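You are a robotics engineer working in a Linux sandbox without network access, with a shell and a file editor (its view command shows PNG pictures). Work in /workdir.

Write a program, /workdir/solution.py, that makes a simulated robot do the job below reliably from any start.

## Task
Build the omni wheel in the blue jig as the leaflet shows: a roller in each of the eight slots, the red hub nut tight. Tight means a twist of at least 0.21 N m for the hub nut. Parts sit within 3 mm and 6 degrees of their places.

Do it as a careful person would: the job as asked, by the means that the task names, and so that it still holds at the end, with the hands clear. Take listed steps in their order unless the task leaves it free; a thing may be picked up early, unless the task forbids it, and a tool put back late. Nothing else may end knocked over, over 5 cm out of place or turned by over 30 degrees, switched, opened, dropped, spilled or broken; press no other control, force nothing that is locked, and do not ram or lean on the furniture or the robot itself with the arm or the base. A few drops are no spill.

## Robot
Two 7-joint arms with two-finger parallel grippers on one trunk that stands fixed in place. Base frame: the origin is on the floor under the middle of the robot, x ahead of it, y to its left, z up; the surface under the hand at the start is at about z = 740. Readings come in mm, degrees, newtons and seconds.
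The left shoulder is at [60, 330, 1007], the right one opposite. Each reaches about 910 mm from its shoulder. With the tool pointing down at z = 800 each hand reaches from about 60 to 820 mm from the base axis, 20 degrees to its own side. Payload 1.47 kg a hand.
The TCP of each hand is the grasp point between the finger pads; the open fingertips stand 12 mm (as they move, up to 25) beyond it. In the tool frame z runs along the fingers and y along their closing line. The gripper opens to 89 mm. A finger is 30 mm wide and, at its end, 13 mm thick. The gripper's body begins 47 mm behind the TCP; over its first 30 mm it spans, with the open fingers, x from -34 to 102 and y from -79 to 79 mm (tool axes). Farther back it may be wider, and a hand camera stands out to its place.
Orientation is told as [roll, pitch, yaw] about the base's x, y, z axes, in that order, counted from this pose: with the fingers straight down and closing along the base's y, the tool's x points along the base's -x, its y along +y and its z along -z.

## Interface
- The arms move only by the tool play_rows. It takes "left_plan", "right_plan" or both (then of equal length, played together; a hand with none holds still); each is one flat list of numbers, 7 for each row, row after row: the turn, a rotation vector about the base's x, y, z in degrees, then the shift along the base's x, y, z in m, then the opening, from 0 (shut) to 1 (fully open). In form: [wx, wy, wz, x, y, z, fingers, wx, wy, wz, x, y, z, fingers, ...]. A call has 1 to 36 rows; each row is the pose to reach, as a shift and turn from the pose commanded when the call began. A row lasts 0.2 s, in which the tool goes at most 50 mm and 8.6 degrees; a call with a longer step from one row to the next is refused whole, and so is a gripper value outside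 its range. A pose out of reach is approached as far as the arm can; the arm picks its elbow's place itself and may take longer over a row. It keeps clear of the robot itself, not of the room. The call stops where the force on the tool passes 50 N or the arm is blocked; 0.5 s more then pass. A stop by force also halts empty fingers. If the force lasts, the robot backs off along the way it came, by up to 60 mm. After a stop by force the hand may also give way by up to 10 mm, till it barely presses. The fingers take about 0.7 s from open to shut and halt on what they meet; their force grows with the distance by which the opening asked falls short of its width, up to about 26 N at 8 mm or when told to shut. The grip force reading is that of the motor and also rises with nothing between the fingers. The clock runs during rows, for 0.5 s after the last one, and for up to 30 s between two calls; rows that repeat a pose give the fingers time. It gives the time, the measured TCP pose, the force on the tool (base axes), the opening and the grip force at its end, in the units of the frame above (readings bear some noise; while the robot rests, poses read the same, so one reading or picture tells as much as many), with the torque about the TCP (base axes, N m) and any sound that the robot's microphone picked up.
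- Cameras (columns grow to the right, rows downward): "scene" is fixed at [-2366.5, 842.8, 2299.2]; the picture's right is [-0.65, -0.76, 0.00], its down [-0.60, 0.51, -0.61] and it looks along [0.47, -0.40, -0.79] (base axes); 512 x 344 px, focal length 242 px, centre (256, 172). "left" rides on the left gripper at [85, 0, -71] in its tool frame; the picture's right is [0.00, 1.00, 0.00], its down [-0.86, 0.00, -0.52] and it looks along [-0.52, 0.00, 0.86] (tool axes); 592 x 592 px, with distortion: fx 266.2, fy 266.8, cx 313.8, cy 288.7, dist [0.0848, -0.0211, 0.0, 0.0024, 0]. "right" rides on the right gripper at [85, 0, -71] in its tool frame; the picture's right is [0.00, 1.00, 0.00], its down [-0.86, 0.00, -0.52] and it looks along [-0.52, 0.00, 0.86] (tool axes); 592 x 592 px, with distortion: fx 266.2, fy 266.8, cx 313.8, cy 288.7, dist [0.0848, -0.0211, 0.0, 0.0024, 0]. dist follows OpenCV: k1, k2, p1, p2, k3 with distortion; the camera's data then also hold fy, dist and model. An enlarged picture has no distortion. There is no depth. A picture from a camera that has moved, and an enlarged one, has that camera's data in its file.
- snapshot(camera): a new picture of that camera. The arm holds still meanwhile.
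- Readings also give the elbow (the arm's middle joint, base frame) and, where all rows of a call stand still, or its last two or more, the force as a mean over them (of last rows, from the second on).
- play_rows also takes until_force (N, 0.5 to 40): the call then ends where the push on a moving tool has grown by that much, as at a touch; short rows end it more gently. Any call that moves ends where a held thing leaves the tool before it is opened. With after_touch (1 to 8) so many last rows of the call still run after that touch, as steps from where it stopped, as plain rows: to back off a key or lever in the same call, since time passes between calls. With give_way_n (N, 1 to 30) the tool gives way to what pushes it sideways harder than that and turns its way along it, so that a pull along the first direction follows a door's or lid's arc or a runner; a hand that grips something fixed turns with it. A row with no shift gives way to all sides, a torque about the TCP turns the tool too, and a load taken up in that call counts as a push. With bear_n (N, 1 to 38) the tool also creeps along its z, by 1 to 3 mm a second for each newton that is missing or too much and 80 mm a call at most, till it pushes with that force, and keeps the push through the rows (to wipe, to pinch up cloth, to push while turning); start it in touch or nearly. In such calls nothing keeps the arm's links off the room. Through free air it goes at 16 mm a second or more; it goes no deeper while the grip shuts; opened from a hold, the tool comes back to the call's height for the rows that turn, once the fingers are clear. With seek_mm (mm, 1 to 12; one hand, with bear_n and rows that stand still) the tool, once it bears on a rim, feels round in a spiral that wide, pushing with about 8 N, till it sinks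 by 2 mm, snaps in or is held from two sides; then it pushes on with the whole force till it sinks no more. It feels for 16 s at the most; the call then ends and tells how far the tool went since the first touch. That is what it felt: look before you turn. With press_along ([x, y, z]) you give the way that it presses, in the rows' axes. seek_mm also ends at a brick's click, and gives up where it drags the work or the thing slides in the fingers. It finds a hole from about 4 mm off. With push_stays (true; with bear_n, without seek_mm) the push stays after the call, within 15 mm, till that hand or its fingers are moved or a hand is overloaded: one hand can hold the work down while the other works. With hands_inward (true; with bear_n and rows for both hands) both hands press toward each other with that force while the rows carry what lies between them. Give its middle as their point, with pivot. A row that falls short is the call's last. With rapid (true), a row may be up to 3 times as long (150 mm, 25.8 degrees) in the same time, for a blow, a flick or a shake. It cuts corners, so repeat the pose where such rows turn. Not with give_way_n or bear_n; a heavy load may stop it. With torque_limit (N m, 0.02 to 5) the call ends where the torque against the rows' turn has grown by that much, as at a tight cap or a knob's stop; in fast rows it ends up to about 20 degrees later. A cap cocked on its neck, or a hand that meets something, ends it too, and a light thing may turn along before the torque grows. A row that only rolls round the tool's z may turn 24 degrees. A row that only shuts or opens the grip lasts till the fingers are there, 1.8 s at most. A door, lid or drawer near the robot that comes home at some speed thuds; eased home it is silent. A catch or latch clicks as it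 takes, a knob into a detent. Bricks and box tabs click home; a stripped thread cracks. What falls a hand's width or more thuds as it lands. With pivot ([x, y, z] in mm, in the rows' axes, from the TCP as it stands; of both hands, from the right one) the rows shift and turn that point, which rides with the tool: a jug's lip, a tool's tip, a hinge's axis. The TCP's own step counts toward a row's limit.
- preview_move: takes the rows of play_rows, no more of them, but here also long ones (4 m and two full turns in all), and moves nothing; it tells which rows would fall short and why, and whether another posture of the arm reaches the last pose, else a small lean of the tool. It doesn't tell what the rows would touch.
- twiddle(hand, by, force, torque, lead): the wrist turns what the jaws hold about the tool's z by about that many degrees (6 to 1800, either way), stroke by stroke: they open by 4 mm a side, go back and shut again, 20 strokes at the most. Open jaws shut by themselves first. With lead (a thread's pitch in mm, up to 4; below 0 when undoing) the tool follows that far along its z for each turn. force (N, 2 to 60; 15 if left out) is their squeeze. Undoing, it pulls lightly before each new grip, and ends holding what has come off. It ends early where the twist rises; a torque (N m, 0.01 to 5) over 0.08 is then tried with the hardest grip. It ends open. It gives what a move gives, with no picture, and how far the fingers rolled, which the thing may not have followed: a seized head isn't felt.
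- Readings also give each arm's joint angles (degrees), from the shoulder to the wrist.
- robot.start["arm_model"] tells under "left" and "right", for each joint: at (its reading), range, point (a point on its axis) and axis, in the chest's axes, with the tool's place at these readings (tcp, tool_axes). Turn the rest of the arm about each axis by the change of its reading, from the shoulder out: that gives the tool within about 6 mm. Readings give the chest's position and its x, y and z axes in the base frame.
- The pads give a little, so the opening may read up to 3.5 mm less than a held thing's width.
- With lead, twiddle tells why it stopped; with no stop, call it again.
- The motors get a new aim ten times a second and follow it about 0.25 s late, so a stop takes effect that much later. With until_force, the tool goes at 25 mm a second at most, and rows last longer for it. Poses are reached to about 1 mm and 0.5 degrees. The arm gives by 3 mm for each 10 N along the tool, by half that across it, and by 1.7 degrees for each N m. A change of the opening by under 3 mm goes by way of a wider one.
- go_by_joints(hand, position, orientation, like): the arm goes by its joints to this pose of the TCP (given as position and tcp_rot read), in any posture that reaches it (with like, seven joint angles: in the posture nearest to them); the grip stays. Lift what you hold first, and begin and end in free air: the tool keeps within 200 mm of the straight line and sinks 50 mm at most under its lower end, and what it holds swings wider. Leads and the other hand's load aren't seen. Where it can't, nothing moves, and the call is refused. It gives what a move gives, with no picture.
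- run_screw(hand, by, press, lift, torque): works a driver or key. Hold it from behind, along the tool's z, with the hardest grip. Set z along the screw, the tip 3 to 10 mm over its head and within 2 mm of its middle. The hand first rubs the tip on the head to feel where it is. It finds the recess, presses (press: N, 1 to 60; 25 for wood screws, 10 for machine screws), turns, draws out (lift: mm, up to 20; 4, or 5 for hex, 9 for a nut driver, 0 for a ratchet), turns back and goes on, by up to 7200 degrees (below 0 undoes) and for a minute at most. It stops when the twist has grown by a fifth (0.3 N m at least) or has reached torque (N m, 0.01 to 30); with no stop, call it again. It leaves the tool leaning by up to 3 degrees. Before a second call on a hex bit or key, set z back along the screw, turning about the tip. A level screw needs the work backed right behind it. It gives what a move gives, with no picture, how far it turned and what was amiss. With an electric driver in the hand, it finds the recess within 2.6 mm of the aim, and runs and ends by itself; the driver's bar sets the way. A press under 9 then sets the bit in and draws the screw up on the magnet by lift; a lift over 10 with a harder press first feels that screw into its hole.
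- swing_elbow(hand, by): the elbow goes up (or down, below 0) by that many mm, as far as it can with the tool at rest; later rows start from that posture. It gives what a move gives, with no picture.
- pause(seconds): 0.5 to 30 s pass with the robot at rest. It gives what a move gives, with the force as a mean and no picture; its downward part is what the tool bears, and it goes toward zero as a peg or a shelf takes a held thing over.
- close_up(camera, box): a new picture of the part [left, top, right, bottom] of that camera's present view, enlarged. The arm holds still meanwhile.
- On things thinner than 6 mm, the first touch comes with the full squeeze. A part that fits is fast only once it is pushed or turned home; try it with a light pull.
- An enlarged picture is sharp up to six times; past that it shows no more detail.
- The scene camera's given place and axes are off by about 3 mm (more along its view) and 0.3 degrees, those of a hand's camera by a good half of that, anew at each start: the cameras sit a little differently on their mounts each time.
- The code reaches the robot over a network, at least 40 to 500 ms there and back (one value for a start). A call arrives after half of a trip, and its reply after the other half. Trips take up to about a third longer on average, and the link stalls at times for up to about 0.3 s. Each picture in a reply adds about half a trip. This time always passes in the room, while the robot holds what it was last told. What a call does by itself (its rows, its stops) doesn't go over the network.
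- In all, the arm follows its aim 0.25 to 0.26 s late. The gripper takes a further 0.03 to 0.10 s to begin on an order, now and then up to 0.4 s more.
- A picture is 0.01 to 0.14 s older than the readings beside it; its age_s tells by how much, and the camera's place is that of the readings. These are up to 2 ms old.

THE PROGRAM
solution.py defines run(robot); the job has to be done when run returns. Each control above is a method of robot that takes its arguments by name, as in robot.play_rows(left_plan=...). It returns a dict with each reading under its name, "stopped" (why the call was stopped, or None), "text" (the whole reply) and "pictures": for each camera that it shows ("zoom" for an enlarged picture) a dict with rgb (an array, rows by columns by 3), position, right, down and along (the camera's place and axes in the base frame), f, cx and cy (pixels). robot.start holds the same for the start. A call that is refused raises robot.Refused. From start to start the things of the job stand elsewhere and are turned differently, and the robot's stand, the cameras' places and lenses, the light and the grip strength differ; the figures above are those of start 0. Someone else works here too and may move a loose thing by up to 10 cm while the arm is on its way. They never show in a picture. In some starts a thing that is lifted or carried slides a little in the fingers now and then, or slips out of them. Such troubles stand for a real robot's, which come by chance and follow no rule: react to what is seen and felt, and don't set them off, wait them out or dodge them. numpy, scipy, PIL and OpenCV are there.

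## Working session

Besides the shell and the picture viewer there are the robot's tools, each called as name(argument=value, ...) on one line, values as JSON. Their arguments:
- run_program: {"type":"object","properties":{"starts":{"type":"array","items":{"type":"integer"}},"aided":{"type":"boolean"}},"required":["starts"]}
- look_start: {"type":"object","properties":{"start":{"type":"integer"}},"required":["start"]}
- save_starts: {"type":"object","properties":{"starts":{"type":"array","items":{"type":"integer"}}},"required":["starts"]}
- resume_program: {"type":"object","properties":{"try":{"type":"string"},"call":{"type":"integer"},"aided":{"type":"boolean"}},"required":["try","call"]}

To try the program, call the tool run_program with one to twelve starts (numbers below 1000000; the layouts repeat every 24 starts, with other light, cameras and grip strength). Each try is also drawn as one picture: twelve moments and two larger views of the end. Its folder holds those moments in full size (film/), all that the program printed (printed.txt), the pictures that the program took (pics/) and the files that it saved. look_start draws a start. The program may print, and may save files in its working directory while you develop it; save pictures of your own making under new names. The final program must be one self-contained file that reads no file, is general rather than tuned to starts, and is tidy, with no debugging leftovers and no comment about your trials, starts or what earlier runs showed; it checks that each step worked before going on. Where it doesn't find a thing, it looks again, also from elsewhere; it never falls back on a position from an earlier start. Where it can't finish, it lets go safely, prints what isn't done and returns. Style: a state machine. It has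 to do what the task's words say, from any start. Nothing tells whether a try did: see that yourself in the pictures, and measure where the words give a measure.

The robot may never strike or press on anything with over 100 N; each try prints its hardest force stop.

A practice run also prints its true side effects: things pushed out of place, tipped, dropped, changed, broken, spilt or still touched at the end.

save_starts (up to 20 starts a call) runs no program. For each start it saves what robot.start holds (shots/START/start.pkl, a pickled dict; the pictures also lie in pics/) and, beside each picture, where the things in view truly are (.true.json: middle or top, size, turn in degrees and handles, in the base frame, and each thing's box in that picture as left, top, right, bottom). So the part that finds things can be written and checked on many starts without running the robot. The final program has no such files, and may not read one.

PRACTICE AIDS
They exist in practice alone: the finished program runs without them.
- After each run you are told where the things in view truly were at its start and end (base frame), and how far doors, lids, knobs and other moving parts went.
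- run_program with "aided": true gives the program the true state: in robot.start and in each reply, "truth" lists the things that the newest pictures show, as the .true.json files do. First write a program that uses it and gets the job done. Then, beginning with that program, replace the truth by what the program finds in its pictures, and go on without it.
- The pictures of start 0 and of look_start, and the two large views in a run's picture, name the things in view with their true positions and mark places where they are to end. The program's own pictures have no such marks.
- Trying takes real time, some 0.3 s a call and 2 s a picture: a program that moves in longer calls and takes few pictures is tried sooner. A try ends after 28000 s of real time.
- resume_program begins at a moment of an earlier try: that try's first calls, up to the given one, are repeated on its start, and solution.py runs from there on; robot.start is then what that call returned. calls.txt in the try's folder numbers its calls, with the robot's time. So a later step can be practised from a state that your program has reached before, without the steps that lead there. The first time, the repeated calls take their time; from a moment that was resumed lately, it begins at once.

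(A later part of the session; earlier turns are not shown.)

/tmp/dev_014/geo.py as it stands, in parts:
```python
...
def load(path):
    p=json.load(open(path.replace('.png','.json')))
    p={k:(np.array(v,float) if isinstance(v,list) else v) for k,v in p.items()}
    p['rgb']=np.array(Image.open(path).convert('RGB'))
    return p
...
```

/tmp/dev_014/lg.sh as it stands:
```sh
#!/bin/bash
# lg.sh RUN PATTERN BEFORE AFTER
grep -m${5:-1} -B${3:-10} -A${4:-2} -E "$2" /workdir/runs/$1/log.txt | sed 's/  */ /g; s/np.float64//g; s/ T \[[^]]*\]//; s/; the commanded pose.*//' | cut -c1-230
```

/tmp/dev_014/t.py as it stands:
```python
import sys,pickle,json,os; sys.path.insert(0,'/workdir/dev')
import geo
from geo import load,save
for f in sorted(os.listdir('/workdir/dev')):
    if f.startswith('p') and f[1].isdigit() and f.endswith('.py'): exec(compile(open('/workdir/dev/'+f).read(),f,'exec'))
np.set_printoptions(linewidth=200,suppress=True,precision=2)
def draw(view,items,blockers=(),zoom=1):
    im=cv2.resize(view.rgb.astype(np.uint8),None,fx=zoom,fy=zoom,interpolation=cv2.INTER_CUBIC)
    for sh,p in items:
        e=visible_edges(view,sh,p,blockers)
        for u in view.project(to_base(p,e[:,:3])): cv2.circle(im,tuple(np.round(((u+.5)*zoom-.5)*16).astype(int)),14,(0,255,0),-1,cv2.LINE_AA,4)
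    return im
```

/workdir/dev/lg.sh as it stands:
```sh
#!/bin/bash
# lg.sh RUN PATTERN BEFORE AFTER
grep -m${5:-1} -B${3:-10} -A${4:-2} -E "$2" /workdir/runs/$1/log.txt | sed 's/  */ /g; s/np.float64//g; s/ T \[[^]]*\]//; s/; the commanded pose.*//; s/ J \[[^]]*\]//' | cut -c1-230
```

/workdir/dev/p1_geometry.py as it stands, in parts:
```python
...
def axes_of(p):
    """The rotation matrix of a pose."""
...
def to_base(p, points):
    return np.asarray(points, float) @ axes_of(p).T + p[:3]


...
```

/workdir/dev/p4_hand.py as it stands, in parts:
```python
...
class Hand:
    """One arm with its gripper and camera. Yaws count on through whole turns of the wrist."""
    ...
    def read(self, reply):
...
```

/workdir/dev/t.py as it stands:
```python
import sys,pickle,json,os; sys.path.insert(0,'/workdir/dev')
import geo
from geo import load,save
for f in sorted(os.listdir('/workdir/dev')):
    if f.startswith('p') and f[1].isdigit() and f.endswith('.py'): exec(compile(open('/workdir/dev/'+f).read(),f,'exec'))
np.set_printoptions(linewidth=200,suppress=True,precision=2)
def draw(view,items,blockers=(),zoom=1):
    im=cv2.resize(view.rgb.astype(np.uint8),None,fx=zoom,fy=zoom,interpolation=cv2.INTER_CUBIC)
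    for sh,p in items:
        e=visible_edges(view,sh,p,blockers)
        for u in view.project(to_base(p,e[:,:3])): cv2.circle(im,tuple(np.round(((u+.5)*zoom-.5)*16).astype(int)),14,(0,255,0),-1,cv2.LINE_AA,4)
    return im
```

```bash
cd /workdir && for s in 2 6 3 16 21 23; do echo "== $s"; grep -E "^STATE|TROUBLE" runs/017_start$s/log.txt | awk '{printf "%s ", $2=="" ? $1 : $2} END {print ""}' | sed 's/TAKE_ROLLER SET_ROLLER/R/g'; done; grep -nE "lowered|^load lower|slid|fetch lower|^pick lower" runs/017_start21/log.txt | sed 's/  */ /g' | cut -c1-220
```

```text
== 2
SURVEY CALIBRATE CALIBRATE TAKE_LOWER SET_LOWER R R R R R R R R INSPECT TAKE_UPPER SET_UPPER TAKE_NUT START_NUT TIGHTEN CHECK_NUT LEAVE 
== 6
SURVEY CALIBRATE CALIBRATE TAKE_LOWER SET_LOWER R R R R R R R R INSPECT TAKE_UPPER SET_UPPER TAKE_NUT TIDY TAKE_NUT START_NUT TIGHTEN CHECK_NUT LEAVE 
== 3
SURVEY CALIBRATE CALIBRATE TAKE_LOWER SET_LOWER R R R R R R R R INSPECT TAKE_UPPER SET_UPPER TAKE_NUT TIDY the RECOVER SURVEY INSPECT TAKE_NUT TIDY TAKE_NUT START_NUT TIGHTEN CHECK_NUT LEAVE 
== 16
SURVEY CALIBRATE CALIBRATE TAKE_LOWER SET_LOWER the RECOVER SURVEY TAKE_LOWER SET_LOWER R R R R R R R R INSPECT TAKE_UPPER SET_UPPER the RECOVER SURVEY INSPECT TAKE_UPPER SET_UPPER TAKE_NUT START_NUT TIGHTEN CHECK_NUT LEAVE 
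== 21
SURVEY CALIBRATE CALIBRATE TAKE_LOWER SET_LOWER the RECOVER SURVEY TAKE_LOWER SET_LOWER R R R R R R R R INSPECT TAKE_UPPER SET_UPPER the RECOVER SURVEY INSPECT TAKE_UPPER SET_UPPER TAKE_NUT TIDY TAKE_NUT START_NUT TIGHTEN CHECK_NUT LEAVE 
== 23
SURVEY CALIBRATE CALIBRATE TAKE_LOWER SET_LOWER R R R R R R R R INSPECT TAKE_UPPER the RECOVER SURVEY INSPECT TAKE_UPPER SET_UPPER TAKE_NUT TIDY TAKE_NUT START_NUT TIGHTEN CHECK_NUT LEAVE 
27:fetch lower plate ('right', np.float64(200.0), np.float64(24.0))
30:pick lower plate [815.36 -37.77 740. -0. -0. -1.13] [812.66 -37.87 740.15 -0. -0. -1.41] 0.78
37:load lower plate [ 17.72 0.1 -52.94 -9.3 22.44 156.56] -> [ 18.7 -0.25 -51.91 -9.16 22.07 156.77] 0.88
40:lowered [ 682.87 -100.4 774.57 0.07 -0.18 -0.03] target [ 681.12 -100.75 762.71 -0. -0. -0.05] [-0.5 0.3 0.5]
42:load lower plate [ 18.7 -0.25 -51.91 -9.16 22.07 156.77] -> [ 18.74 -0.26 -51.96 -9.13 22.09 156.71] 0.87
45:lowered [ 680.97 -100.71 774.59 -0.29 -0.1 -45.05] target [ 681.12 -100.75 762.71 -0. -0. -0.05] [ 0.7 -0.7 0.7]
47:load lower plate [ 18.74 -0.26 -51.96 -9.13 22.09 156.71] -> [ 18.83 -0.26 -52.06 -9.11 21.98 156.84] 0.83
51:lowered [ 680.71 -101.33 771.68 0.06 -0.18 0.21] target [ 681.12 -100.75 762.71 -0. -0. -0.05] [-2.8 -0.5 5.5]
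53:slid? 0.43 (array([ 12.7 , 0.66, -52.22, -5.65, 12.49, 161.97]), 0.8882789611816406)
54:load lower plate [ 18.83 -0.26 -52.06 -9.11 21.98 156.84] -> [ 12.7 0.66 -52.22 -5.65 12.49 161.97] 0.89
59:lowered [ 683.53 -101.67 774.37 0.32 -0. -45.35] target [ 681.12 -100.75 762.71 -0. -0. -0.05] [-0.2 1.7 4.1]
61:load lower plate [ 12.7 0.66 -52.22 -5.65 12.49 161.97] -> [ 12.99 0.62 -52.08 -5.28 12.74 163.82] 0.84
66:lowered [ 679.64 -100.91 769.92 -0.48 0.27 -1.09] target [ 681.12 -100.75 762.71 -0. -0. -0.05] [-0.4 -0.4 -0.7]
68:slid? 0.33 (array([ 8.18, 0.8 , -50.64, -3.8 , 5.36, 167.61]), 0.43172773718833923)
69:load lower plate [ 12.99 0.62 -52.08 -5.28 12.74 163.82] -> [ 8.18 0.8 -50.64 -3.8 5.36 167.61] 0.43
74:lowered [681.81 -97.77 773.5 -0.49 0.04 44.57] target [ 681.12 -100.75 762.71 -0. -0. -0.05] [-1.3 -1.3 4.2]
95:fetch lower plate ('right', np.float64(340.0), np.float64(0.0))
99:pick lower plate [ 636.77 -227.87 740. -0. -0. 3.74] [ 636.76 -228.15 740.74 -0. -0. 3.71] 0.88
106:load lower plate [ 0.08 0.21 -50.66 -0.31 0.03 23.71] -> [ -0.52 -0.09 -50.96 0.34 0.03 23.26] 0.85
109:lowered [ 682.24 -100.06 774.74 0.25 0.07 -90.44] target [ 681.12 -100.75 762.71 -0. -0. -0.05] [0.4 0.4 0.7]
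111:load lower plate [ -0.52 -0.09 -50.96 0.34 0.03 23.26] -> [ -0.55 -0.11 -50.89 0.33 0.09 23.25] 0.82
114:lowered [ 682.17 -100.42 774.71 -0.29 -0.08 -135.15] target [ 681.12 -100.75 762.71 -0. -0. -0.05] [-0.2 0. -0.3]
116:load lower plate [ -0.55 -0.11 -50.89 0.33 0.09 23.25] -> [ -0.57 -0.08 -50.89 0.35 0.15 23.21] 0.8
121:lowered [ 680.01 -100.17 764.61 -0.76 0.08 179.11] target [ 681.12 -100.75 762.71 -0. -0. -0.05] [-3.9 -0.1 5.6]
346:lowered [681. -99.53 786.97 -0.06 0.09 -0.11] target [ 680.53 -100.43 786.44 0. -0. 179.92] [-2.3 -1.1 3.8]
379:lowered [682.23 -99.04 815.45 0.08 0.27 99.79] target [681.04 -99.63 813.14 0. -0. 179.92] [-0.6 -0.1 0.2]
384:lowered [679.98 -99.97 813.36 -0.17 -0.13 99.96] target [681.04 -99.63 813.14 0. -0. 179.92] [-0.4 -0.5 -0.1]
```

```bash
cd /workdir && dev/lg.sh 017_start16 TROUBLE 8 3 2; echo; dev/lg.sh 017_start21 "TROUBLE the right" 8 3 1
```

```text
 #40 99.6 r [ 801.1 -37.8 837.2 -0. 24. -180. ] err [ 0.4 -0.7 0.5 -0.1 -0.2 -0.3] F [-0.3 0.4 -0.2] w 32.3 
pick lower plate [805.65 -37.81 740. 0. 0. 1.86] [802.15 -37.95 740.32 0. 0. 1.88] 0.91
 #42 102.8 r [ 797.6 -38. 809.5 -0. 24. -180. ] err [ 0.2 1. -0.3 0. 0.2 0.2] F [-0.6 0.9 0.3] w 32.3 
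 #43 104.7 r [ 797.6 -38. 795.5 -0. 24. -180. ] err [ 0.1 -0.4 -0.2 0. 0.2 0.2] F [ 0.1 -0.1 0.6] w 32.3 {'until_force': 5.0} 
 #44 106.5 r [ 797.6 -38.1 795.4 -0. 24.1 -179.9] err [ 0.2 -0.4 0.1 0. -0.4 0.1] F [ 1. -0.1 0.1] w 15.8 
 #45 108.4 r [ 797.7 -38.2 810.5 -0. 24. -179.9] err [-0.5 -0.5 -0.7 0. -0.3 0.1] F [ 0.2 0.2 -1.3] w 15.8 
STATE SET_LOWER 45
 #46 111.8 r [ 675.2 -0.4 852.7 -0. 24.2 -181.7] err [ 0.1 -0.1 -0.4 0.1 0.2 0.1] F [-0.5 -0.4 -0.2] w 0.0 ['stopped in row 10 (right hand): the held thing left the tool
TROUBLE the right arm did not get through: stopped in row 10 (right hand): the held thing left the tool
STATE RECOVER 46
 #48 115.7 r [ 675.3 -0.5 861.3 0.1 24.4 -181.7] err [-0.1 0. -0.3 0. 0. 0. ] F [-0.2 0.4 -0.6] w 0.0 
STATE SURVEY 48
--
 #192 431.3 l [616.3 215.1 815.1 -0. 0. 130. ] err [ 0.1 -0.6 0.6 -0.3 -0. -0.1] F [-0.6 0.3 -0.8] w 47.5 
pick upper plate [616.35 215.11 740. 0. -0. 22.69] [615.51 214.37 740.22 0. -0. 22.7 ] 0.94
 #194 434.6 l [615.5 214.4 787.3 -0. -0. 130. ] err [-0.4 0.4 -0.1 0.4 0.1 -0.1] F [ 0.3 -0.3 0. ] w 47.5 
 #195 436.4 l [615.5 214.4 773.3 -0. -0. 130. ] err [-0.5 -0.3 -0.2 0.1 -0.3 -0.1] F [-0.2 -0.6 0.4] w 47.5 {'until_force': 5.0} 
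 #196 438.1 l [615.3 214.3 773.2 0. -0.1 130. ] err [-0.2 0.1 -0.1 0.1 -0.2 -0.1] F [ 0. 0.4 -0.1] w 31.6 
 #197 439.9 l [615.2 214.3 788.2 0.1 -0.2 129.9] err [ 0.8 0.3 0.4 0. -0.1 -0. ] F [-0.5 0.1 -1. ] w 31.6 
STATE SET_UPPER 197
 #198 443.2 l [680. -0.6 857.2 0.1 -0.3 152.2] err [-8.7 21.1 -2.2 -0.1 -0.1 -2.4] F [-1.1 -0.6 -0.7] w 0.0 ['stopped in row 11 (left hand): the held thing left the tool
TROUBLE the left arm did not get through: stopped in row 11 (left hand): the held thing left the tool
STATE RECOVER 198
 #200 447.1 l [671.9 22.7 857.4 -0.1 -0.4 149.9] err [ 0.1 -0.1 0.3 0. 0. 0. ] F [ 0.8 0. -0.3] w 0.0 
STATE SURVEY 200

 #231 530.8 r [ 598.7 28.8 815.1 0. 0. -180. ] err [ 0. 0.7 0.8 -0. -0.1 -0.1] F [ 1.1 0.4 -0.1] w 47.2 
pick upper plate [598.7 28.82 740. -0. -0. 10. ] [598.16 29.37 740.11 -0. -0. 9.96] 0.89
 #233 533.7 r [ 598.2 29.4 787.2 0. 0. -180. ] err [ 0.6 -0.3 0.1 -0. -0.1 -0.1] F [ 0.5 0.5 -0.1] w 47.2 
 #234 535.4 r [ 598.2 29.4 773.2 0. 0. -180. ] err [ 0. 0.3 -0.4 -0. -0.1 -0.1] F [-0.4 0.9 -0.9] w 47.2 {'until_force': 5.0} 
 #235 537.0 r [ 598.2 29.5 773. 0. -0. -180. ] err [ 0.1 0.3 -0. -0. -0.1 -0.1] F [ 0.9 -0.9 -0.5] w 31.8 
 #236 538.7 r [ 598.2 29.6 788. 0. -0.1 -180.1] err [-0.5 -0.1 -0.1 -0. -0. -0. ] F [ 0.5 -0.4 0.3] w 31.8 
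STATE SET_UPPER 236
 #237 541.5 r [ 680.4 -100.2 857. -0. -0.1 -190.1] err [-26.4 37.5 -3.4 0.2 0.4 2.7] F [ 1.2 -3.5 -0.1] w 0.0 ['stopped in row 8 (right hand): the held thing left the tool
TROUBLE the right arm did not get through: stopped in row 8 (right hand): the held thing left the tool
STATE RECOVER 237
 #239 545.1 r [ 652.1 -57.6 857.4 0. 0.2 -187. ] err [ 0.3 -0.1 0.2 0. 0. 0. ] F [ 0.4 0.3 -0.5] w 0.0 
STATE SURVEY 239
```

```bash
cd /workdir && sed -n '10,125p' runs/017_start21/log.txt | sed 's/  */ /g; s/np.float64//g; s/ T \[[^]]*\]//; s/; the commanded pose.*//' | cut -c1-250
```

```text
scan right rack [ 530.44 -204.27] [ 531.64 -203.4 738.64 0. 0. -86.59] [0.71]
STATE CALIBRATE 12
 #13 22.7 l [ 501.3 674.7 1000. 0. 0. 128. ] err [-0.6 0.6 -0.7 -0.1 0.1 -0.2] F [ 0.7 0.4 -0.3] w 88.9 J [-2, 21, -43, 90, 15, 74] 
 #14 27.4 r [ 501.3 -674.9 1000. 0. 0. -128. ] err [-0.3 -1.8 0.3 0.1 -0.3 -0.1] F [-0.6 -0.6 0.5] w 88.9 J [-7, 20, -37, 90, 12, 73] 
 #15 33.3 l [712.4 -79.9 891.6 -12.6 -20.6 -2.3] err [-0.9 0.3 0.6 -0.1 -0.2 0.4] F [-0.7 0.6 -0.5] w 88.9 J [31, 49, 0, 65, 0, 41] 
 #17 38.3 l [665.9 -85.3 853.9 -13.9 7.9 84.4] err [ 1.2 -0.7 -0.9 0.1 -0. -0.2] F [ 0.1 -0.3 -0.9] w 88.9 J [44, 50, -15, 68, 15, 47] 
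 #19 44.1 l [ 612.7 -121.8 871.4 6.9 4. 205.6] err [ 0.7 -0.4 0. -0.3 0.1 -0. ] F [-0.3 0.1 0.3] w 88.9 J [58, 55, -35, 59, 30, 65] 
 #21 48.9 l [666.7 -90.6 855. 8.2 -13.8 294.4] err [-0.1 -0.6 0.5 0.3 0.1 -0.1] F [-1.1 0.4 0.5] w 88.9 J [60, 59, -46, 65, 46, 55] 
calibrate left [ 680.12 -100.78 739.99 -0. -0. 0.01] [ 0.56 -0.94 -3.64 -0.03 0.01 0.17] 1.0
STATE CALIBRATE 22
 #23 55.9 l [ 501.3 674.7 1000. 0. 0. 308. ] err [ 0. -1.5 0.4 0. -0.2 -0.2] F [-1.3 -0.5 0. ] w 88.9 J [13, 31, -67, 89, 30, 79] 
 #25 63.4 r [ 731.9 -117.2 884.1 4. -6.9 -9.9] err [ 1.1 2.4 0.7 -0.3 0.2 0.2] F [-0.5 0.7 0.3] w 88.9 J [19, 47, -2, 63, 2, 61] 
 #27 68.0 r [ 679.6 -103.6 857.5 0. -0. -99.7] err [-0.1 -0.3 -1.2 0.3 -0.2 0.1] F [-0.1 0.1 1.1] w 88.9 J [32, 45, -18, 71, 14, 65] 
 #29 73.0 r [ 628.8 -58.2 877. 0. -0. -219.7] err [-0.8 -0.4 0.4 -0.1 0.1 -0.2] F [0.9 0.6 0.3] w 88.9 J [53, 42, -39, 80, 27, 66] 
 #31 77.2 r [ 681.9 -98.6 857.5 0. -0. -309.7] err [-0.3 -0.6 -0.6 0. 0.3 0. ] F [ 0. -0.7 0.1] w 88.9 J [49, 56, -51, 67, 42, 74] 
calibrate right [ 681.12 -100.75 740.01 -0. -0. -0.05] [-2.37 2.9 -0.84 0.15 -0.12 -0.05] 0.9835526347160339
STATE TAKE_LOWER 32
fetch lower plate ('right', (200.0), (24.0))
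 #34 83.4 r [ 736. -73.1 860.1 0. 12.3 -233.9] err [-0.1 -0.4 1.2 0.1 -0.3 0.1] F [0. 0.2 0.1] w 31.8 J [38, 67, -41, 38, 26, 77] 
 #35 87.3 r [ 811.1 -39.3 837.2 0. 24. -160. ] err [ 0.1 -0.5 -0.3 -0.2 -0.1 -0.4] F [0. 0.3 0.1] w 31.8 J [31, 68, -26, 44, 29, 48] 
pick lower plate [815.36 -37.77 740. -0. -0. -1.13] [812.66 -37.87 740.15 -0. -0. -1.41] 0.78
 #37 89.9 r [ 808.4 -39.4 809.4 0. 24. -160. ] err [0.1 0.7 0.3 0.1 0.2 0.2] F [-0.5 -0.3 0.1] w 31.8 J [32, 69, -25, 47, 30, 44] 
 #38 91.6 r [ 808.4 -39.4 795.4 0. 24. -160. ] err [-1. -0.2 0.3 0.1 0.2 0.2] F [ 0.5 -0.7 -0.3] w 31.8 J [32, 69, -25, 48, 30, 42] {'until_force': 5.0} 
 #39 93.3 r [ 808. -39.5 795.5 0. 24.1 -159.9] err [-0.6 -0.2 0.1 0.1 0.1 0.1] F [-0.6 0.3 -0.3] w 15.9 J [32, 69, -25, 48, 30, 42] 
 #40 94.9 r [ 807.8 -39.6 810.5 0.1 24.1 -159.9] err [ 0.2 -0. -1.6 0. -0. 0.1] F [ 0.1 -1.3 -1.1] w 15.9 J [32, 68, -25, 47, 29, 43] 
STATE SET_LOWER 40
 #41 98.1 r [ 675.9 -102.6 853.3 0.1 24.2 -158.4] err [-0.6 0.1 -1.7 -0.1 -0.2 -0.2] F [ 0. -1. -0.6] w 15.9 J [46, 33, -28, 104, 33, 24] 
load lower plate [ 17.72 0.1 -52.94 -9.3 22.44 156.56] -> [ 18.7 -0.25 -51.91 -9.16 22.07 156.77] 0.88
 #43 100.5 r [ 677.6 -102.4 834. -0. 23.8 -158.6] err [-0. -0.8 0.7 0. 0.2 0. ] F [ 0. 0.3 -1.2] w 15.9 J [44, 35, -26, 103, 34, 23] 
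 #44 102.3 r [ 677.6 -102.4 815.2 -0. 23.8 -158.6] err [ 1.6 0.3 14.4 0. 0.2 0. ] F [-0.5 0.3 0.5] w 15.9 J [44, 36, -25, 103, 35, 22] {'until_force': 4.0} ["stopped in row 6 (right hand): the force on the tool changed by as much as was asked
lowered [ 682.87 -100.4 774.57 0.07 -0.18 -0.03] target [ 681.12 -100.75 762.71 -0. -0. -0.05] [-0.5 0.3 0.5]
 #45 105.3 r [ 677.5 -99.4 852.7 -0. 23.8 -203.6] err [-0.6 0.4 0.6 -0.2 -0.1 -0.1] F [ 0.2 -0.6 -0.8] w 15.9 J [65, 47, -51, 95, 26, 37] 
load lower plate [ 18.7 -0.25 -51.91 -9.16 22.07 156.77] -> [ 18.74 -0.26 -51.96 -9.13 22.09 156.71] 0.87
 #47 107.7 r [ 677.5 -99.4 834.1 0.1 23.8 -203.5] err [-0.2 -0.1 0.2 0.3 -0. 0.1] F [-0.2 -0.4 -1.5] w 15.9 J [65, 48, -49, 95, 27, 36] 
 #48 109.4 r [ 677.5 -99.4 815.3 0.1 23.8 -203.5] err [-0. 0.3 14.4 0.3 -0. 0.1] F [ 0.7 -0.7 0.7] w 15.9 J [65, 49, -50, 95, 28, 36] {'until_force': 4.0} ["stopped in row 5 (right hand): the force on the tool changed by as much as was asked
lowered [ 680.97 -100.71 774.59 -0.29 -0.1 -45.05] target [ 681.12 -100.75 762.71 -0. -0. -0.05] [ 0.7 -0.7 0.7]
 #49 112.4 r [ 677.6 -102.3 852.8 0.1 23.8 -158.5] err [-0.3 -1. 0.2 -0.1 -0. -0.3] F [-0.5 0.1 -1. ] w 15.9 J [44, 33, -26, 103, 31, 24] 
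load lower plate [ 18.74 -0.26 -51.96 -9.13 22.09 156.71] -> [ 18.83 -0.26 -52.06 -9.11 21.98 156.84] 0.83
 #51 114.7 r [ 677.8 -102.3 834.2 -0. 23.7 -158.7] err [-0.8 0.3 0.1 0. 0.1 -0.1] F [-0.7 -0.3 -1.4] w 15.9 J [43, 35, -24, 103, 32, 22] 
 #52 116.6 r [ 677.8 -102.3 815.4 -0. 23.7 -158.7] err [-0.1 -0.3 14.2 -0.3 -0. 0.3] F [-0.3 0. 0.7] w 15.9 J [42, 35, -23, 103, 33, 22] {'until_force': 4.0} ["stopped in row 6 (right hand): the force on the tool changed by as much as was asked
 #53 133.8 r [ 677.7 -102.6 829.6 -0.3 23.7 -158.4] err [-0.5 -0.4 -2.7 0.3 0.2 0. ] F [-2.8 -0.5 5.5] w 15.9 J [41, 35, -22, 104, 31, 21] {'bear_n': 6.0, 'seek_mm': 3.0, 'press_along': [0.0, 0.0, -1.0]} ['the right tool went since the first touch: [
lowered [ 680.71 -101.33 771.68 0.06 -0.18 0.21] target [ 681.12 -100.75 762.71 -0. -0. -0.05] [-2.8 -0.5 5.5]
 #54 136.8 r [ 677.6 -99.5 852.9 -0. 23.7 -203.7] err [ 0.2 0.1 -4.4 0.1 -0.3 -1.2] F [ 0.5 -0.8 -0.8] w 15.9 J [64, 46, -48, 94, 23, 37] 
slid? 0.43 (array([ 12.7 , 0.66, -52.22, -5.65, 12.49, 161.97]), 0.8882789611816406)
load lower plate [ 18.83 -0.26 -52.06 -9.11 21.98 156.84] -> [ 12.7 0.66 -52.22 -5.65 12.49 161.97] 0.89
 #56 144.9 r [ 680.8 -101.5 851.4 -1.6 13.6 -207.8] err [-0. 0.5 -0. -0.4 -0. 0.1] F [ 0.3 0.4 -0.9] w 15.9 J [55, 45, -43, 87, 27, 48] 
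 #57 146.8 r [ 680.8 -101.5 832.7 -1.6 13.6 -207.8] err [-0.7 -0.5 -0.6 0.1 0.1 -0.2] F [ 0.2 -0.2 -0.9] w 15.9 J [56, 48, -44, 87, 29, 47] 
 #58 148.5 r [ 680.8 -101.5 813.9 -1.6 13.6 -207.8] err [-0.1 -0.5 14.5 0.1 0.1 -0.2] F [0.6 0.2 0.2] w 15.9 J [55, 48, -44, 87, 29, 47] {'until_force': 4.0} ["stopped in row 5 (right hand): the force on the tool changed by as much as was asked
 #59 165.7 r [ 680.7 -102. 828.4 -1.5 13.7 -208. ] err [ 2.3 -0.6 -0.3 -0.4 0. -0.2] F [-0.2 1.7 4.1] w 15.9 J [54, 47, -42, 87, 28, 46] {'bear_n': 6.0, 'seek_mm': 3.0, 'press_along': [0.0, 0.0, -1.0]} ['the right tool went since the first touch: [2.
lowered [ 683.53 -101.67 774.37 0.32 -0. -45.35] target [ 681.12 -100.75 762.71 -0. -0. -0.05] [-0.2 1.7 4.1]
 #60 168.7 r [ 681.4 -101.5 851.4 -1.6 13.6 -162.8] err [ 0.3 -1.6 -2.6 0.3 -0.1 0.4] F [ 0. 0. -0.1] w 15.9 J [41, 38, -27, 91, 25, 42] 
load lower plate [ 12.7 0.66 -52.22 -5.65 12.49 161.97] -> [ 12.99 0.62 -52.08 -5.28 12.74 163.82] 0.84
 #62 171.1 r [ 681.6 -101.5 832.7 -1.6 13.7 -164.7] err [ 0.7 -1.5 -0.5 -0.2 -0.1 -0. ] F [-0.1 -0.3 -0.6] w 15.9 J [41, 39, -26, 91, 26, 40] 
 #63 172.8 r [ 681.6 -101.5 813.9 -1.6 13.7 -164.7] err [ 0.1 -0. 14. -0.1 0.2 -0. ] F [ 0.3 0.1 -0.1] w 15.9 J [41, 40, -26, 92, 26, 39] {'until_force': 4.0} ["stopped in row 5 (right hand): the force on the tool changed by as much as was asked
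 #64 190.0 r [ 681.7 -101.5 827.9 -1.7 13.9 -164.7] err [-1.1 -0.1 -3.1 0.5 -0.2 -1.6] F [-1.9 -1.1 4.8] w 15.3 J [41, 40, -26, 92, 25, 38] {'bear_n': 6.0, 'seek_mm': 3.0, 'press_along': [0.0, 0.0, -1.0]} ['the right tool went since the first touch: 
 #65 191.8 r [ 680.6 -101.6 813.9 -1.2 13.7 -166.3] err [-0.2 0.4 9.7 0. -0.4 0.7] F [-0.4 -0.4 -0.7] w 15.3 J [41, 40, -25, 92, 24, 39] {'until_force': 8.0} ["stopped in row 6 (right hand): the force on the tool changed by as much as was asked
lowered [ 679.64 -100.91 769.92 -0.48 0.27 -1.09] target [ 681.12 -100.75 762.71 -0. -0. -0.05] [-0.4 -0.4 -0.7]
 #66 194.8 r [ 682. -100.9 851.4 -1.6 13.7 -119.7] err [-0.2 0. -0.4 0. 0.1 -0. ] F [-0.8 0.2 -2.4] w 15.3 J [25, 38, -11, 85, 23, 49] 
slid? 0.33 (array([ 8.18, 0.8 , -50.64, -3.8 , 5.36, 167.61]), 0.43172773718833923)
load lower plate [ 12.99 0.62 -52.08 -5.28 12.74 163.82] -> [ 8.18 0.8 -50.64 -3.8 5.36 167.61] 0.43
 #68 203.6 r [ 683.9 -99.2 848.9 -2.6 6. -123. ] err [-0.2 -0.8 1. -0.2 0.2 0.1] F [ 0.9 -0.1 -1.7] w 15.3 J [27, 43, -13, 75, 18, 60] 
 #69 205.4 r [ 683.9 -99.2 830.2 -2.6 6. -123. ] err [ 0.4 0. 0.5 -0.2 0.2 0.1] F [ 0.4 -0.8 -1.3] w 15.3 J [27, 45, -13, 76, 18, 57] 
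 #70 207.3 r [ 683.9 -99.2 811.4 -2.6 6. -123. ] err [ 0.4 0.6 13.6 -0.2 0.3 0.1] F [-0.3 0.1 0.1] w 15.3 J [27, 45, -13, 76, 18, 57] {'until_force': 4.0} ["stopped in row 6 (right hand): the force on the tool changed by as much as was asked
 #71 224.6 r [ 684.3 -98.6 825. -2.8 6.3 -122.9] err [ 0. 2.7 -0.3 0.7 -0.4 -0.4] F [-1.3 -1.3 4.2] w 15.3 J [27, 45, -11, 76, 16, 56] {'bear_n': 6.0, 'seek_mm': 3.0, 'press_along': [0.0, 0.0, -1.0]} ['the right tool went since the first touch: [-0.6
lowered [681.81 -97.77 773.5 -0.49 0.04 44.57] target [ 681.12 -100.75 762.71 -0. -0. -0.05] [-1.3 -1.3 4.2]
TROUBLE the lower plate's foot does not enter the jig
STATE RECOVER 71
 #73 228.1 r [ 684.4 -95.7 848.6 -2.1 6. -123.3] err [-0.7 0.9 -3.1 -0.5 -0.2 0.5] F [ 0.2 -0.5 -1.4] w 15.3 J [26, 44, -11, 74, 15, 59] 
 #74 231.2 r [ 638.5 -226.5 823.4 0. 6. -165. ] err [-0.3 -0.4 -0.3 0.1 0.1 0.1] F [ 0.6 0.7 -1.7] w 15.3 J [30, 30, -22, 105, 17, 41] 
 #75 234.4 r [ 638.5 -226.5 785.4 0. 6. -165. ] err [0.3 0. 5.1 0.1 0.1 0.1] F [ 0.7 -0.4 0.4] w 15.3 J [30, 33, -22, 105, 20, 38] {'until_force': 2.5} ["stopped in row 13 (right hand): the force on the tool changed by as much as was asked
 #76 235.9 r [ 638.8 -226.5 790.5 0.1 6.1 -164.9] err [ 0. -0.1 0. -0.5 0.2 -0.1] F [ 0.7 -0.2 -0.2] w 28.0 J [29, 33, -22, 105, 20, 38] 
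 #77 237.7 r [ 638.8 -226.6 832.5 -0.2 6.2 -165. ] err [-1.4 -0.6 0.7 -0.2 0.1 -0. ] F [-0.5 -0.2 0.1] w 28.0 J [31, 29, -23, 105, 18, 42] 
STATE SURVEY 77
 #79 247.9 r [ 593.6 -201.1 1043.6 -0.2 -1.1 -94.8] err [ 2.2 0.2 0.5 0.1 -0.1 -0.1] F [ 0.8 0.2 -0.4] w 88.7 J [27, 15, -15, 85, 3, 80] 
 #80 251.7 r [ 540. -170. 1080. 0. -10. -10.] err [-1.8 0.6 -0.4 0. 0.2 0. ] F [ 0.3 -0.2 -0.5] w 88.7 J [28, -2, -7, 103, -5, 70] 
leaflet [901.72 8. 740. 0. 0. 2. ]
scan left rack [675.2 -63.11] [ 676.21 -67.28 738.66 0. 0. -180.24] [0.1]
scan left rack [ 643.03 -129.45] [ 642.97 -132.38 739.93 -0. -0. -92.02] [0.09]
scan left upper plate [592.42 32.86] [598.7 28.82 740.41 -0. -0. 10. ] [0.56, 0.88]
scan left lower plate [649.07 -66.77] [653.77 -77.16 740.44 -0. 0. 34.82] [0.1, 0.09]
scan left hub nut [709.41 206.57] [709.41 206.64 737.8 0. 0. 25.07] [0.8]
scan right rack [ 755.59 -286.68] [ 757.47 -285.93 741.09 0. -0. -63.49] [0.64]
scan right rack [ 530.44 -208.27] [ 531.48 -206.89 741.44 0. -0. -86.65] [0.75]
scan right lower plate [ 635.47 -228.26] [ 636.77 -227.87 741.42 -0. -0. 3.74] [0.92, 0.4]
STATE TAKE_LOWER 91
fetch lower plate ('right', (340.0), (0.0))
 #92 270.7 l [ 501.3 674.7 1000. 0. 0. 128. ] err [ 0.2 0.4 0.4 0. 0.1 -0.1] F [ 0.5 0.2 -0.3] w 88.9 J [-4, 21, -41, 89, 14, 74] 
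 #93 275.4 r [ 501.3 -674.9 1000. 0. 0. -128. ] err [ 1. -0. 0.5 0. 0. 0.3] F [-0.9 0.4 0.3] w 88.7 J [-6, 20, -37, 89, 12, 74] 
 #94 279.9 r [ 636.8 -227.9 833.3 -0. -0. -20. ] err [-0.8 -0.1 -0.2 -0.2 0. -0.5] F [-0.4 0.2 1.6] w 32.4 J [14, 30, -5, 98, 3, 51] 
pick lower plate [ 636.77 -227.87 740. -0. -0. 3.74] [ 636.76 -228.15 740.74 -0. -0. 3.71] 0.88
 #96 282.6 r [ 636.8 -228.2 806. 0. -0. -20. ] err [ 0. -0.3 0.9 0.3 0.1 0. ] F [0.7 0.3 0.1] w 32.4 J [13, 33, -4, 99, 3, 48] 
 #97 284.3 r [ 636.8 -228.2 792. 0. -0. -20. ] err [-0.2 -0.4 -0.6 0.3 0.1 0. ] F [-0.4 0.2 1. ] w 32.4 J [15, 34, -6, 99, 5, 46] {'until_force': 5.0} 
 #98 285.9 r [ 636.7 -228.3 791.8 0.1 0. -20. ] err [ 0. 0.2 0. -0.2 -0. 0.3] F [-0.2 -0.8 0.8] w 15.8 J [15, 34, -6, 99, 4, 46] 
 #99 287.6 r [ 636.7 -228.3 806.8 0.1 0. -19.9] err [-0.4 0.6 -0.9 -0.1 -0. 0.2] F [-0.8 0.2 -1.5] w 15.8 J [15, 33, -6, 99, 4, 48] 
STATE SET_LOWER 99
 #100 292.2 r [ 680.7 -100.6 848.4 0.3 0.1 -113.8] err [ 0. -0.4 -0.8 -0.1 -0.3 0.5] F [ 0.6 0.1 -1.1] w 15.8 J [32, 46, -19, 71, 15, 64] 
load lower plate [ 0.08 0.21 -50.66 -0.31 0.03 23.71] -> [ -0.52 -0.09 -50.96 0.34 0.03 23.26] 0.85
 #102 294.5 r [ 681.3 -101.2 830. -0.3 -0.2 -113.3] err [ 0.7 -0.3 0.4 -0.1 0.1 -0.3] F [ 1. 0.5 -1. ] w 15.8 J [32, 48, -18, 70, 15, 63] 
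 #103 296.3 r [ 681.3 -101.2 811.2 -0.3 -0.2 -113.3] err [ 0.9 0.6 14.5 0.2 0.2 -0.4] F [0.4 0.4 0.7] w 15.8 J [32, 48, -18, 71, 15, 62] {'until_force': 4.0} ["stopped in row 6 (right hand): the force on the tool changed by as much as was asked
lowered [ 682.24 -100.06 774.74 0.25 0.07 -90.44] target [ 681.12 -100.75 762.71 -0. -0. -0.05] [0.4 0.4 0.7]
 #104 299.4 r [ 680.9 -101.2 848.7 -0.3 -0.2 -158.3] err [-1.5 0. -0.3 0. 0.2 0.4] F [-0.7 -0.3 -0.7] w 15.8 J [36, 47, -25, 71, 20, 65] 
load lower plate [ -0.52 -0.09 -50.96 0.34 0.03 23.26] -> [ -0.55 -0.11 -50.89 0.33 0.09 23.25] 0.82
 #106 301.7 r [ 680.9 -101.2 829.9 -0.3 -0.2 -158.3] err [ 0.4 -0.7 -0.1 -0.2 -0.2 -0.1] F [-0.6 -0.8 -1.1] w 15.8 J [35, 49, -24, 70, 21, 64] 
 #107 303.4 r [ 680.9 -101.2 811.1 -0.3 -0.2 -158.3] err [ 1.3 0.2 14.5 -0.2 -0.2 -0.1] F [-0.2 0. -0.3] w 15.8 J [35, 49, -24, 70, 21, 64] {'until_force': 4.0} ["stopped in row 5 (right hand): the force on the tool changed by as much as was asked
lowered [ 682.17 -100.42 774.71 -0.29 -0.08 -135.15] target [ 681.12 -100.75 762.71 -0. -0. -0.05] [-0.2 0. -0.3]
 #108 306.3 r [ 680.7 -100.9 848.6 -0.3 -0.2 -203.3] err [-1.1 -0.5 0.6 0.4 -0.1 0.1] F [ 0.5 -1.3 -1.1] w 15.8 J [40, 49, -31, 70, 25, 67] 
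load lower plate [ -0.55 -0.11 -50.89 0.33 0.09 23.25] -> [ -0.57 -0.08 -50.89 0.35 0.15 23.21] 0.8
 #110 308.6 r [ 680.7 -100.9 829.9 -0.3 -0.3 -203.3] err [-0.3 0.2 0.2 -0.2 0.3 0.2] F [-0.4 0.5 -1.2] w 15.8 J [40, 50, -31, 72, 26, 64] 
 #111 310.2 r [ 680.7 -100.9 811.1 -0.3 -0.3 -203.3] err [ 0.3 0.1 15.4 -0.2 0.3 0.2] F [ 0.6 -0.5 -0.9] w 15.8 J [39, 50, -30, 72, 26, 64] {'until_force': 4.0} ["stopped in row 5 (right hand): the force on the tool changed by as much as was asked
 #112 316.3 r [ 681. -100.8 826.5 -0.5 0. -203.1] err [ -1.6 -0.4 -10.9 -0.6 -0.6 -1. ] F [-1.1 1.1 0.7] w 15.8 J [39, 50, -29, 73, 27, 62] {'bear_n': 6.0, 'seek_mm': 3.0, 'press_along': [0.0, 0.0, -1.0]} ['the right tool went since the first touch: 
 #113 317.8 r [ 679.4 -101.2 811.1 -1.1 -0.6 -204.1] err [0.1 0.2 4.4 0.1 0.1 0. ] F [-3.9 -0.1 5.6] w 15.8 J [39, 50, -29, 73, 27, 62] {'until_force': 8.0} 
lowered [ 680.01 -100.17 764.61 -0.76 0.08 179.11] target [ 681.12 -100.75 762.71 -0. -0. -0.05] [-3.9 -0.1 5.6]
 #114 320.1 r [ 679.5 -101. 815.5 -1. -0.5 -204.1] err [ 0. -0.2 0. -0.1 -0.1 0. ] F [ 0. -0.4 -0.5] w 32.6 J [39, 50, -29, 73, 27, 62] 
 #115 322.1 r [ 679.5 -101.1 870.5 -1.1 -0.6 -204.1] err [ 0.4 0.7 -4.4 -0. -0. 0. ] F [0.3 0.4 0. ] w 32.6 J [39, 47, -30, 70, 25, 68] 
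wheel right [ 681.42 -101.04 763.47 0.18 0.29 179.94] 0.84
STATE TAKE_ROLLER 116
```

```bash
cd /workdir && for d in runs/01[467]_start*; do echo $d; grep -h "^calibrate" $d/log.txt | sed 's/  */ /g' | cut -c1-120; done; cat runs/017_start21/calls.txt | head -5; ls runs/017_start21 | head -30
```

```text
runs/014_start1
calibrate left [ 679.76 -100.14 739.98 0. 0. -0.02] [-0.28 -0.2 -0.54 -0.24 -0.01 -0.12] 1.0
calibrate right [ 679.97 -100.11 740.02 0. 0. 0.01] [ 0.39 -1.14 1.85 0.02 -0. 0.12] 0.9835526347160339
runs/014_start2
calibrate left [680.78 -0.01 740. 0. 0. -0.16] [ 0.18 -1.56 1.73 -0.33 0.02 0.14] 1.0
calibrate right [680.08 -0.38 740.03 -0. 0. 0.21] [-0.8 -1.14 2.43 -0.32 0.12 -0.27] 0.9967105388641357
runs/014_start3
calibrate left [ 680.01 -150.3 739.99 -0. 0. -0.07] [-0.94 -2.27 3.83 -0.1 0.06 0.04] 1.0
calibrate right [ 679.7 -150.32 740. -0. 0. -0.12] [ 0.86 -0.65 -1.38 -0.13 -0.11 0.1 ] 0.9917762875556946
runs/014_start4
calibrate right [680.31 -0.41 740.02 -0. 0. -0.12] [-0.42 -0.02 -3.03 -0.16 -0.06 -0.01] 0.9736841917037964
calibrate left [681.6 -0.29 740.03 0. 0. -0.02] [-2.05 1.38 3.63 -0.3 -0.05 0.19] 0.9983552694320679
runs/014_start5
calibrate left [679.84 -50.91 739.99 -0. 0. -0.14] [ 0.06 -0.2 2.98 -0.13 -0.03 0.03] 0.9950658082962036
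calibrate right [680.42 -50.56 740. -0. 0. -0.02] [-1.14 0.12 0.68 -0.11 -0.13 -0.01] 1.0
runs/014_start6
calibrate left [680.93 -49.85 740. 0. 0. -0.09] [ 0.66 -0.59 -1.49 -0.19 -0.08 0.09] 1.0
calibrate right [680.11 -49.99 740.02 0. 0. 0.05] [ 0.63 -0.23 -0.69 -0.1 0.18 -0.19] 0.9851973652839661
runs/016_start19
calibrate right [680.16 149.72 740. 0. 0. 0.07] [-0.42 0.59 -2.73 -0.09 -0.01 -0.07] 1.0
calibrate left [680.68 149.53 740. 0. 0. 0.08] [ 0.03 -1.07 -5.03 -0.29 -0.01 -0.13] 0.9983552694320679
runs/016_start2
calibrate left [680.09 -0.37 740. 0. 0. -0.07] [ 0.05 -1.57 2.06 -0.27 0.07 0.07] 1.0
calibrate right [679.92 -0.43 739.97 -0. 0. 0.07] [-0.53 -1.36 2.43 -0.45 0. -0.15] 1.0
runs/016_start4
calibrate right [680.65 -0.27 740.04 -0. 0. 0.09] [-0.68 0.22 -3.07 -0.08 0.09 -0.18] 0.9967105388641357
calibrate left [681.87 -0.6 740.05 -0. 0. -0.08] [-1.87 1.65 3.2 -0.22 -0.11 0.24] 1.0
runs/016_start5
calibrate left [680.53 -50.19 740.01 -0. 0. -0.08] [ 0.4 -0.29 2.81 -0.13 -0.07 -0.05] 0.9967105388641357
calibrate right [680.41 -50.54 740. -0. 0. -0.01] [-1.13 -0.33 1.27 -0.2 -0.12 -0.01] 0.9950658082962036
runs/016_start6
calibrate left [680.66 -49.19 740. 0. 0. -0.11] [ 0.75 -0.36 -1.52 -0.11 -0.1 0.11] 1.0
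calibrate right [680.09 -49.96 740.01 0. 0. 0.03] [ 1.06 -0.03 -1.13 -0.07 -0.01 -0.25] 1.0
runs/017_start16
calibrate left [680.5 0.14 740. 0. 0. -0.05] [ 0.31 -1.79 -3.46 -0.2 0.07 0.04] 0.96875
calibrate right [679.7 -0.15 739.99 0. 0. -0.01] [-0.23 -1.72 -1.66 -0.17 -0.06 0.09] 1.0
runs/017_start2
calibrate left [680.12 -0.42 740.04 0. 0. -0.06] [ 0.08 -1.36 1.89 -0.21 0.06 0.05] 0.9917762875556946
calibrate right [679.93 -0.44 740.03 -0. 0. -0.12] [-0.62 -1.64 2.89 -0.5 -0.04 0.02] 0.9884868264198303
runs/017_start21
calibrate left [ 680.12 -100.78 739.99 -0. -0. 0.01] [ 0.56 -0.94 -3.64 -0.03 0.01 0.17] 1.0
calibrate right [ 681.12 -100.75 740.01 -0. -0. -0.05] [-2.37 2.9 -0.84 0.15 -0.12 -0.05] 0.9835526347160339
runs/017_start23
calibrate left [ 680.69 -100.19 740.02 -0. -0. 0.2 ] [-0.33 -0.19 0.82 0. 0.01 -0.26] 0.9967105388641357
calibrate right [ 680.56 -100.2 740.03 -0. -0. 0.06] [-1.4 -1.23 0.96 -0.08 0.03 -0.26] 0.9934210777282715
runs/017_start3
calibrate left [ 679.86 -150.05 740. -0. 0. -0.07] [-0.73 -2.54 3.83 -0.21 -0.05 0.02] 1.0
calibrate right [ 679.8 -150.15 739.99 -0. 0. -0.11] [ 0.52 -0.39 -1.82 -0.04 -0.02 0.13] 1.0
runs/017_start6
calibrate left [680.37 -50. 739.99 0. 0. -0.01] [ 0.66 -0.83 -1.64 -0.26 -0.04 0.01] 1.0
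calibrate right [680.08 -50.03 739.98 0. 0. 0.1 ] [ 0.85 -0.08 -1.17 -0.07 0.06 -0.26] 1.0
1 1.7 s go_by_joints
2 4.0 s go_by_joints
3 4.2 s snapshot
4 4.4 s snapshot
5 7.3 s close_up
calls.txt
film
film.png
k0005_scan.jpg
k0006_scan.jpg
k0007_scan.jpg
k0008_scan.jpg
k0009_scan.jpg
k0010_scan.jpg
k0011_scan.jpg
k0012_scan.jpg
k0036_pick.jpg
k0042_load.jpg
k0046_load.jpg
k0050_load.jpg
k0055_load.jpg
k0061_load.jpg
k0067_load.jpg
k0084_scan.jpg
k0085_scan.jpg
k0086_scan.jpg
k0087_scan.jpg
k0088_scan.jpg
k0089_scan.jpg
k0090_scan.jpg
k0091_scan.jpg
k0095_pick.jpg
k0101_load.jpg
k0105_load.jpg
k0109_load.jpg
```

```bash
cd /workdir && ls runs/017_start21/pics | head -20; cat runs/017_start21/pics/$(ls runs/017_start21/pics | grep json | sed -n 8p); ls shots | head -30; python - <<'E'
import pickle
s=pickle.load(open('/workdir/shots/4/start.pkl','rb'))
print(s.keys())
print(s['text'][:1500])
E
```

```text
000_left.json
000_left.png
000_right.json
000_right.png
000_scene.json
000_scene.png
003_left.json
003_left.png
004_right.json
004_right.png
005_zoom.json
005_zoom.png
007_zoom.json
007_zoom.png
008_zoom.json
008_zoom.png
009_zoom.json
009_zoom.png
010_zoom.json
010_zoom.png
{"position": [445.0, 152.7, 1134.4], "right": [-0.1747, 0.9846, -0.0002], "down": [0.7395, 0.1313, 0.6603], "along": [0.6501, 0.1152, -0.751], "f": 970.2, "cx": 1074.5, "cy": 638.6, "age_s": 0.032}0
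1
10
11
12
13
14
15
16
17
18
19
2
20
21
22
23
3
4
5
6
7
8
9
dict_keys(['stopped', 'text', 'time', 'left_position', 'left_tcp_rot', 'left_contact_force', 'left_torque', 'left_width', 'left_finger_force', 'left_joint angles', 'left_elbow', 'right_position', 'right_tcp_rot', 'right_contact_force', 'right_torque', 'right_width', 'right_finger_force', 'right_joint angles', 'right_elbow', 'chest position', 'chest axes', 'pictures', 'arm_model'])
time: 0.0
left_position: [424.7, 184.1, 1019.7]
left_tcp_rot: [0.0, 0.0, 0.0]
left_contact_force: [0.1, -0.2, 0.0]
left_torque: [0.01, 0.01, 0.04]
left_width: 89.0
left_finger_force: 0.1
left_joint angles: [38.8, -17.1, -15.0, 125.1, -4.6, 71.5, -154.1]
left_elbow: [42.7, 362.7, 1302.4]
right_position: [409.4, -216.5, 1071.8]
right_tcp_rot: [0.0, 0.0, -0.1]
right_contact_force: [-0.1, 0.3, 0.3]
right_torque: [-0.01, 0.01, 0.0]
right_width: 88.7
right_finger_force: 0.1
right_joint angles: [78.5, -34.3, -44.7, 120.0, -23.4, 86.2, -139.1]
right_elbow: [68.7, -466.2, 1271.0]
chest position: [-0.0, 0.0, 1007.0]
chest axes: [[1.0, -0.0004, 0.0], [0.0004, 1.0, 0.0], [0.0, 0.0, 1.0]]
```

```bash
cd /workdir && cat > /tmp/off.py <<'E'
import sys; sys.path.insert(0,'/workdir/dev')
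exec(open('/workdir/dev/t.py').read())
import re,glob
for run,hands in (('017_start21','rl'),('016_start4','lr'),('017_start2','rl')):
    L=open(f'/workdir/runs/{run}/log.txt').read().split('\n')
    poses={}
    for l in L:
        m=re.match(r'\s+#(\d+) \S+ (\w) \[([^\]]*)\] err \[([^\]]*)\]',l)
        if m: poses[int(m[1])]=(m[2],np.array(m[3].split(),float)+np.array(m[4].split(),float))
    calls=[l.split() for l in open(f'/workdir/runs/{run}/calls.txt')]
    pics=sorted(glob.glob(f'/workdir/runs/{run}/pics/*.json'))
    pics=[p for p in pics if not os.path.basename(p).startswith('000')]
    looks=[int(c[0]) for c in calls if c[-1] in('snapshot','close_up')]
    print(run,len(pics),len(looks))
    out={'l':[],'r':[]}
    for f in pics:
        n=int(os.path.basename(f)[:3]); j=json.load(open(f))
        best=None
        for k,(h,p) in poses.items():
            d=np.array(j['position'])-to_base(p,Hand.EYE)
            if k+1 in looks and np.linalg.norm(d)<7:
                ax=axes_of(p)@Hand.EYE_AXES
                if np.abs(ax[:,0]-j['right']).max()<0.015 and abs(k-n)<(5+0.2*n) and (best is None or abs(k-n)<best[0]): best=(abs(k-n),h,p,d)
        if best: out[best[1]].append((best[2],best[3]))
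    for h in hands:
        A=np.vstack([np.c_[np.eye(3),axes_of(p)] for p,d in out[h]]); b=np.concatenate([d for p,d in out[h]])
        x=np.linalg.lstsq(A,b,rcond=0.02)[0]
        print(h,len(out[h]),'base',x[:3],'tool',x[3:],'res',(A@x-b).std(),'median first',np.median([d for p,d in out[h][:5]],axis=0))
E
python /tmp/off.py
```

```text
017_start21 85 85
r 51 base [ 0.24 -0.76  0.51] tool [-0.51  0.03 -0.27] res 0.5501894040471205 median first [ 0.65 -0.8   0.36]
l 6 base [-0.84 -0.34  0.12] tool [-0.18 -0.09 -1.25] res 0.1715873400792474 median first [-0.68 -0.52 -0.98]
016_start4 65 65
l 18 base [ 0.5  -0.25  0.08] tool [-0.87 -0.02 -1.43] res 0.15678121675048545 median first [ 0.26  0.   -1.35]
r 31 base [0.5  0.54 1.24] tool [-0.06  0.03 -0.84] res 0.25291807549487616 median first [0.66 0.5  0.35]
017_start2 56 56
r 32 base [0.45 0.66 1.14] tool [-0.08  0.03 -0.67] res 0.16197179434972514 median first [0.37 0.69 0.55]
l 10 base [ 0.62 -0.17  1.01] tool [-0.09  0.09 -1.88] res 0.1704328336624411 median first [ 0.68 -0.2  -1.01]
```

```bash
cd /workdir && cat > /tmp/off.py <<'E'
import sys; sys.path.insert(0,'/workdir/dev')
exec(open('/workdir/dev/t.py').read())
import re,glob
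for run in ('017_start21','016_start4','017_start2','017_start23','017_start3','017_start16','016_start6','016_start19'):
    L=open(f'/workdir/runs/{run}/log.txt').read().split('\n')
    poses={}
    for l in L:
        m=re.match(r'\s+#(\d+) \S+ (\w) \[([^\]]*)\] err \[([^\]]*)\]',l)
        if m: poses[int(m[1])]=(m[2],np.array(m[3].split(),float)+np.array(m[4].split(),float))
    calls=[l.split() for l in open(f'/workdir/runs/{run}/calls.txt')]
    out={'l':[],'r':[]}
    for f in sorted(glob.glob(f'/workdir/runs/{run}/pics/*.json')):
        n=int(os.path.basename(f)[:3]); j=json.load(open(f))
        if n-1 in poses:
            h,p=poses[n-1]
            d=np.array(j['position'])-to_base(p,Hand.EYE)
            if np.linalg.norm(d)<7:
                G=np.c_[j['right'],j['down'],j['along']]
                w=Rotation.from_matrix(G@(axes_of(p)@Hand.EYE_AXES).T).as_rotvec(degrees=True)
                out[h].append((p,d,w))
    print(run,[re.sub(r' +',' ',l[10:42]) for l in L if l.startswith('calibrate')])
    for h in 'lr':
        if len(out[h])<4: continue
        A=np.vstack([np.c_[np.eye(3),axes_of(p)] for p,d,w in out[h]])
        for k in (1,2):
            b=np.concatenate([o[k] for o in out[h]])
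            x=np.linalg.lstsq(A,b,rcond=0.02)[0]
            print('   ',h,len(out[h]),' pr'[k],'base',x[:3],'tool',x[3:],'res',round((A@x-b).std(),3))
E
python /tmp/off.py
```

```text
017_start21 ['left [ 680.12 -100.78 739.99 ', 'right [ 681.12 -100.75 740.01 ']
016_start4 ['right [680.65 -0.27 740.04 -0.', 'left [681.87 -0.6 740.05 -0. ']
017_start2 ['left [680.12 -0.42 740.04 0. ', 'right [679.93 -0.44 740.03 -0.']
017_start23 ['left [ 680.69 -100.19 740.02 ', 'right [ 680.56 -100.2 740.03 ']
017_start3 ['left [ 679.86 -150.05 740. ', 'right [ 679.8 -150.15 739.99 ']
017_start16 ['left [680.5 0.14 740. 0. ', 'right [679.7 -0.15 739.99 0.']
016_start6 ['left [680.66 -49.19 740. 0. ', 'right [680.09 -49.96 740.01 0.']
016_start19 ['right [680.16 149.72 740. 0.', 'left [680.68 149.53 740. 0. ']
```

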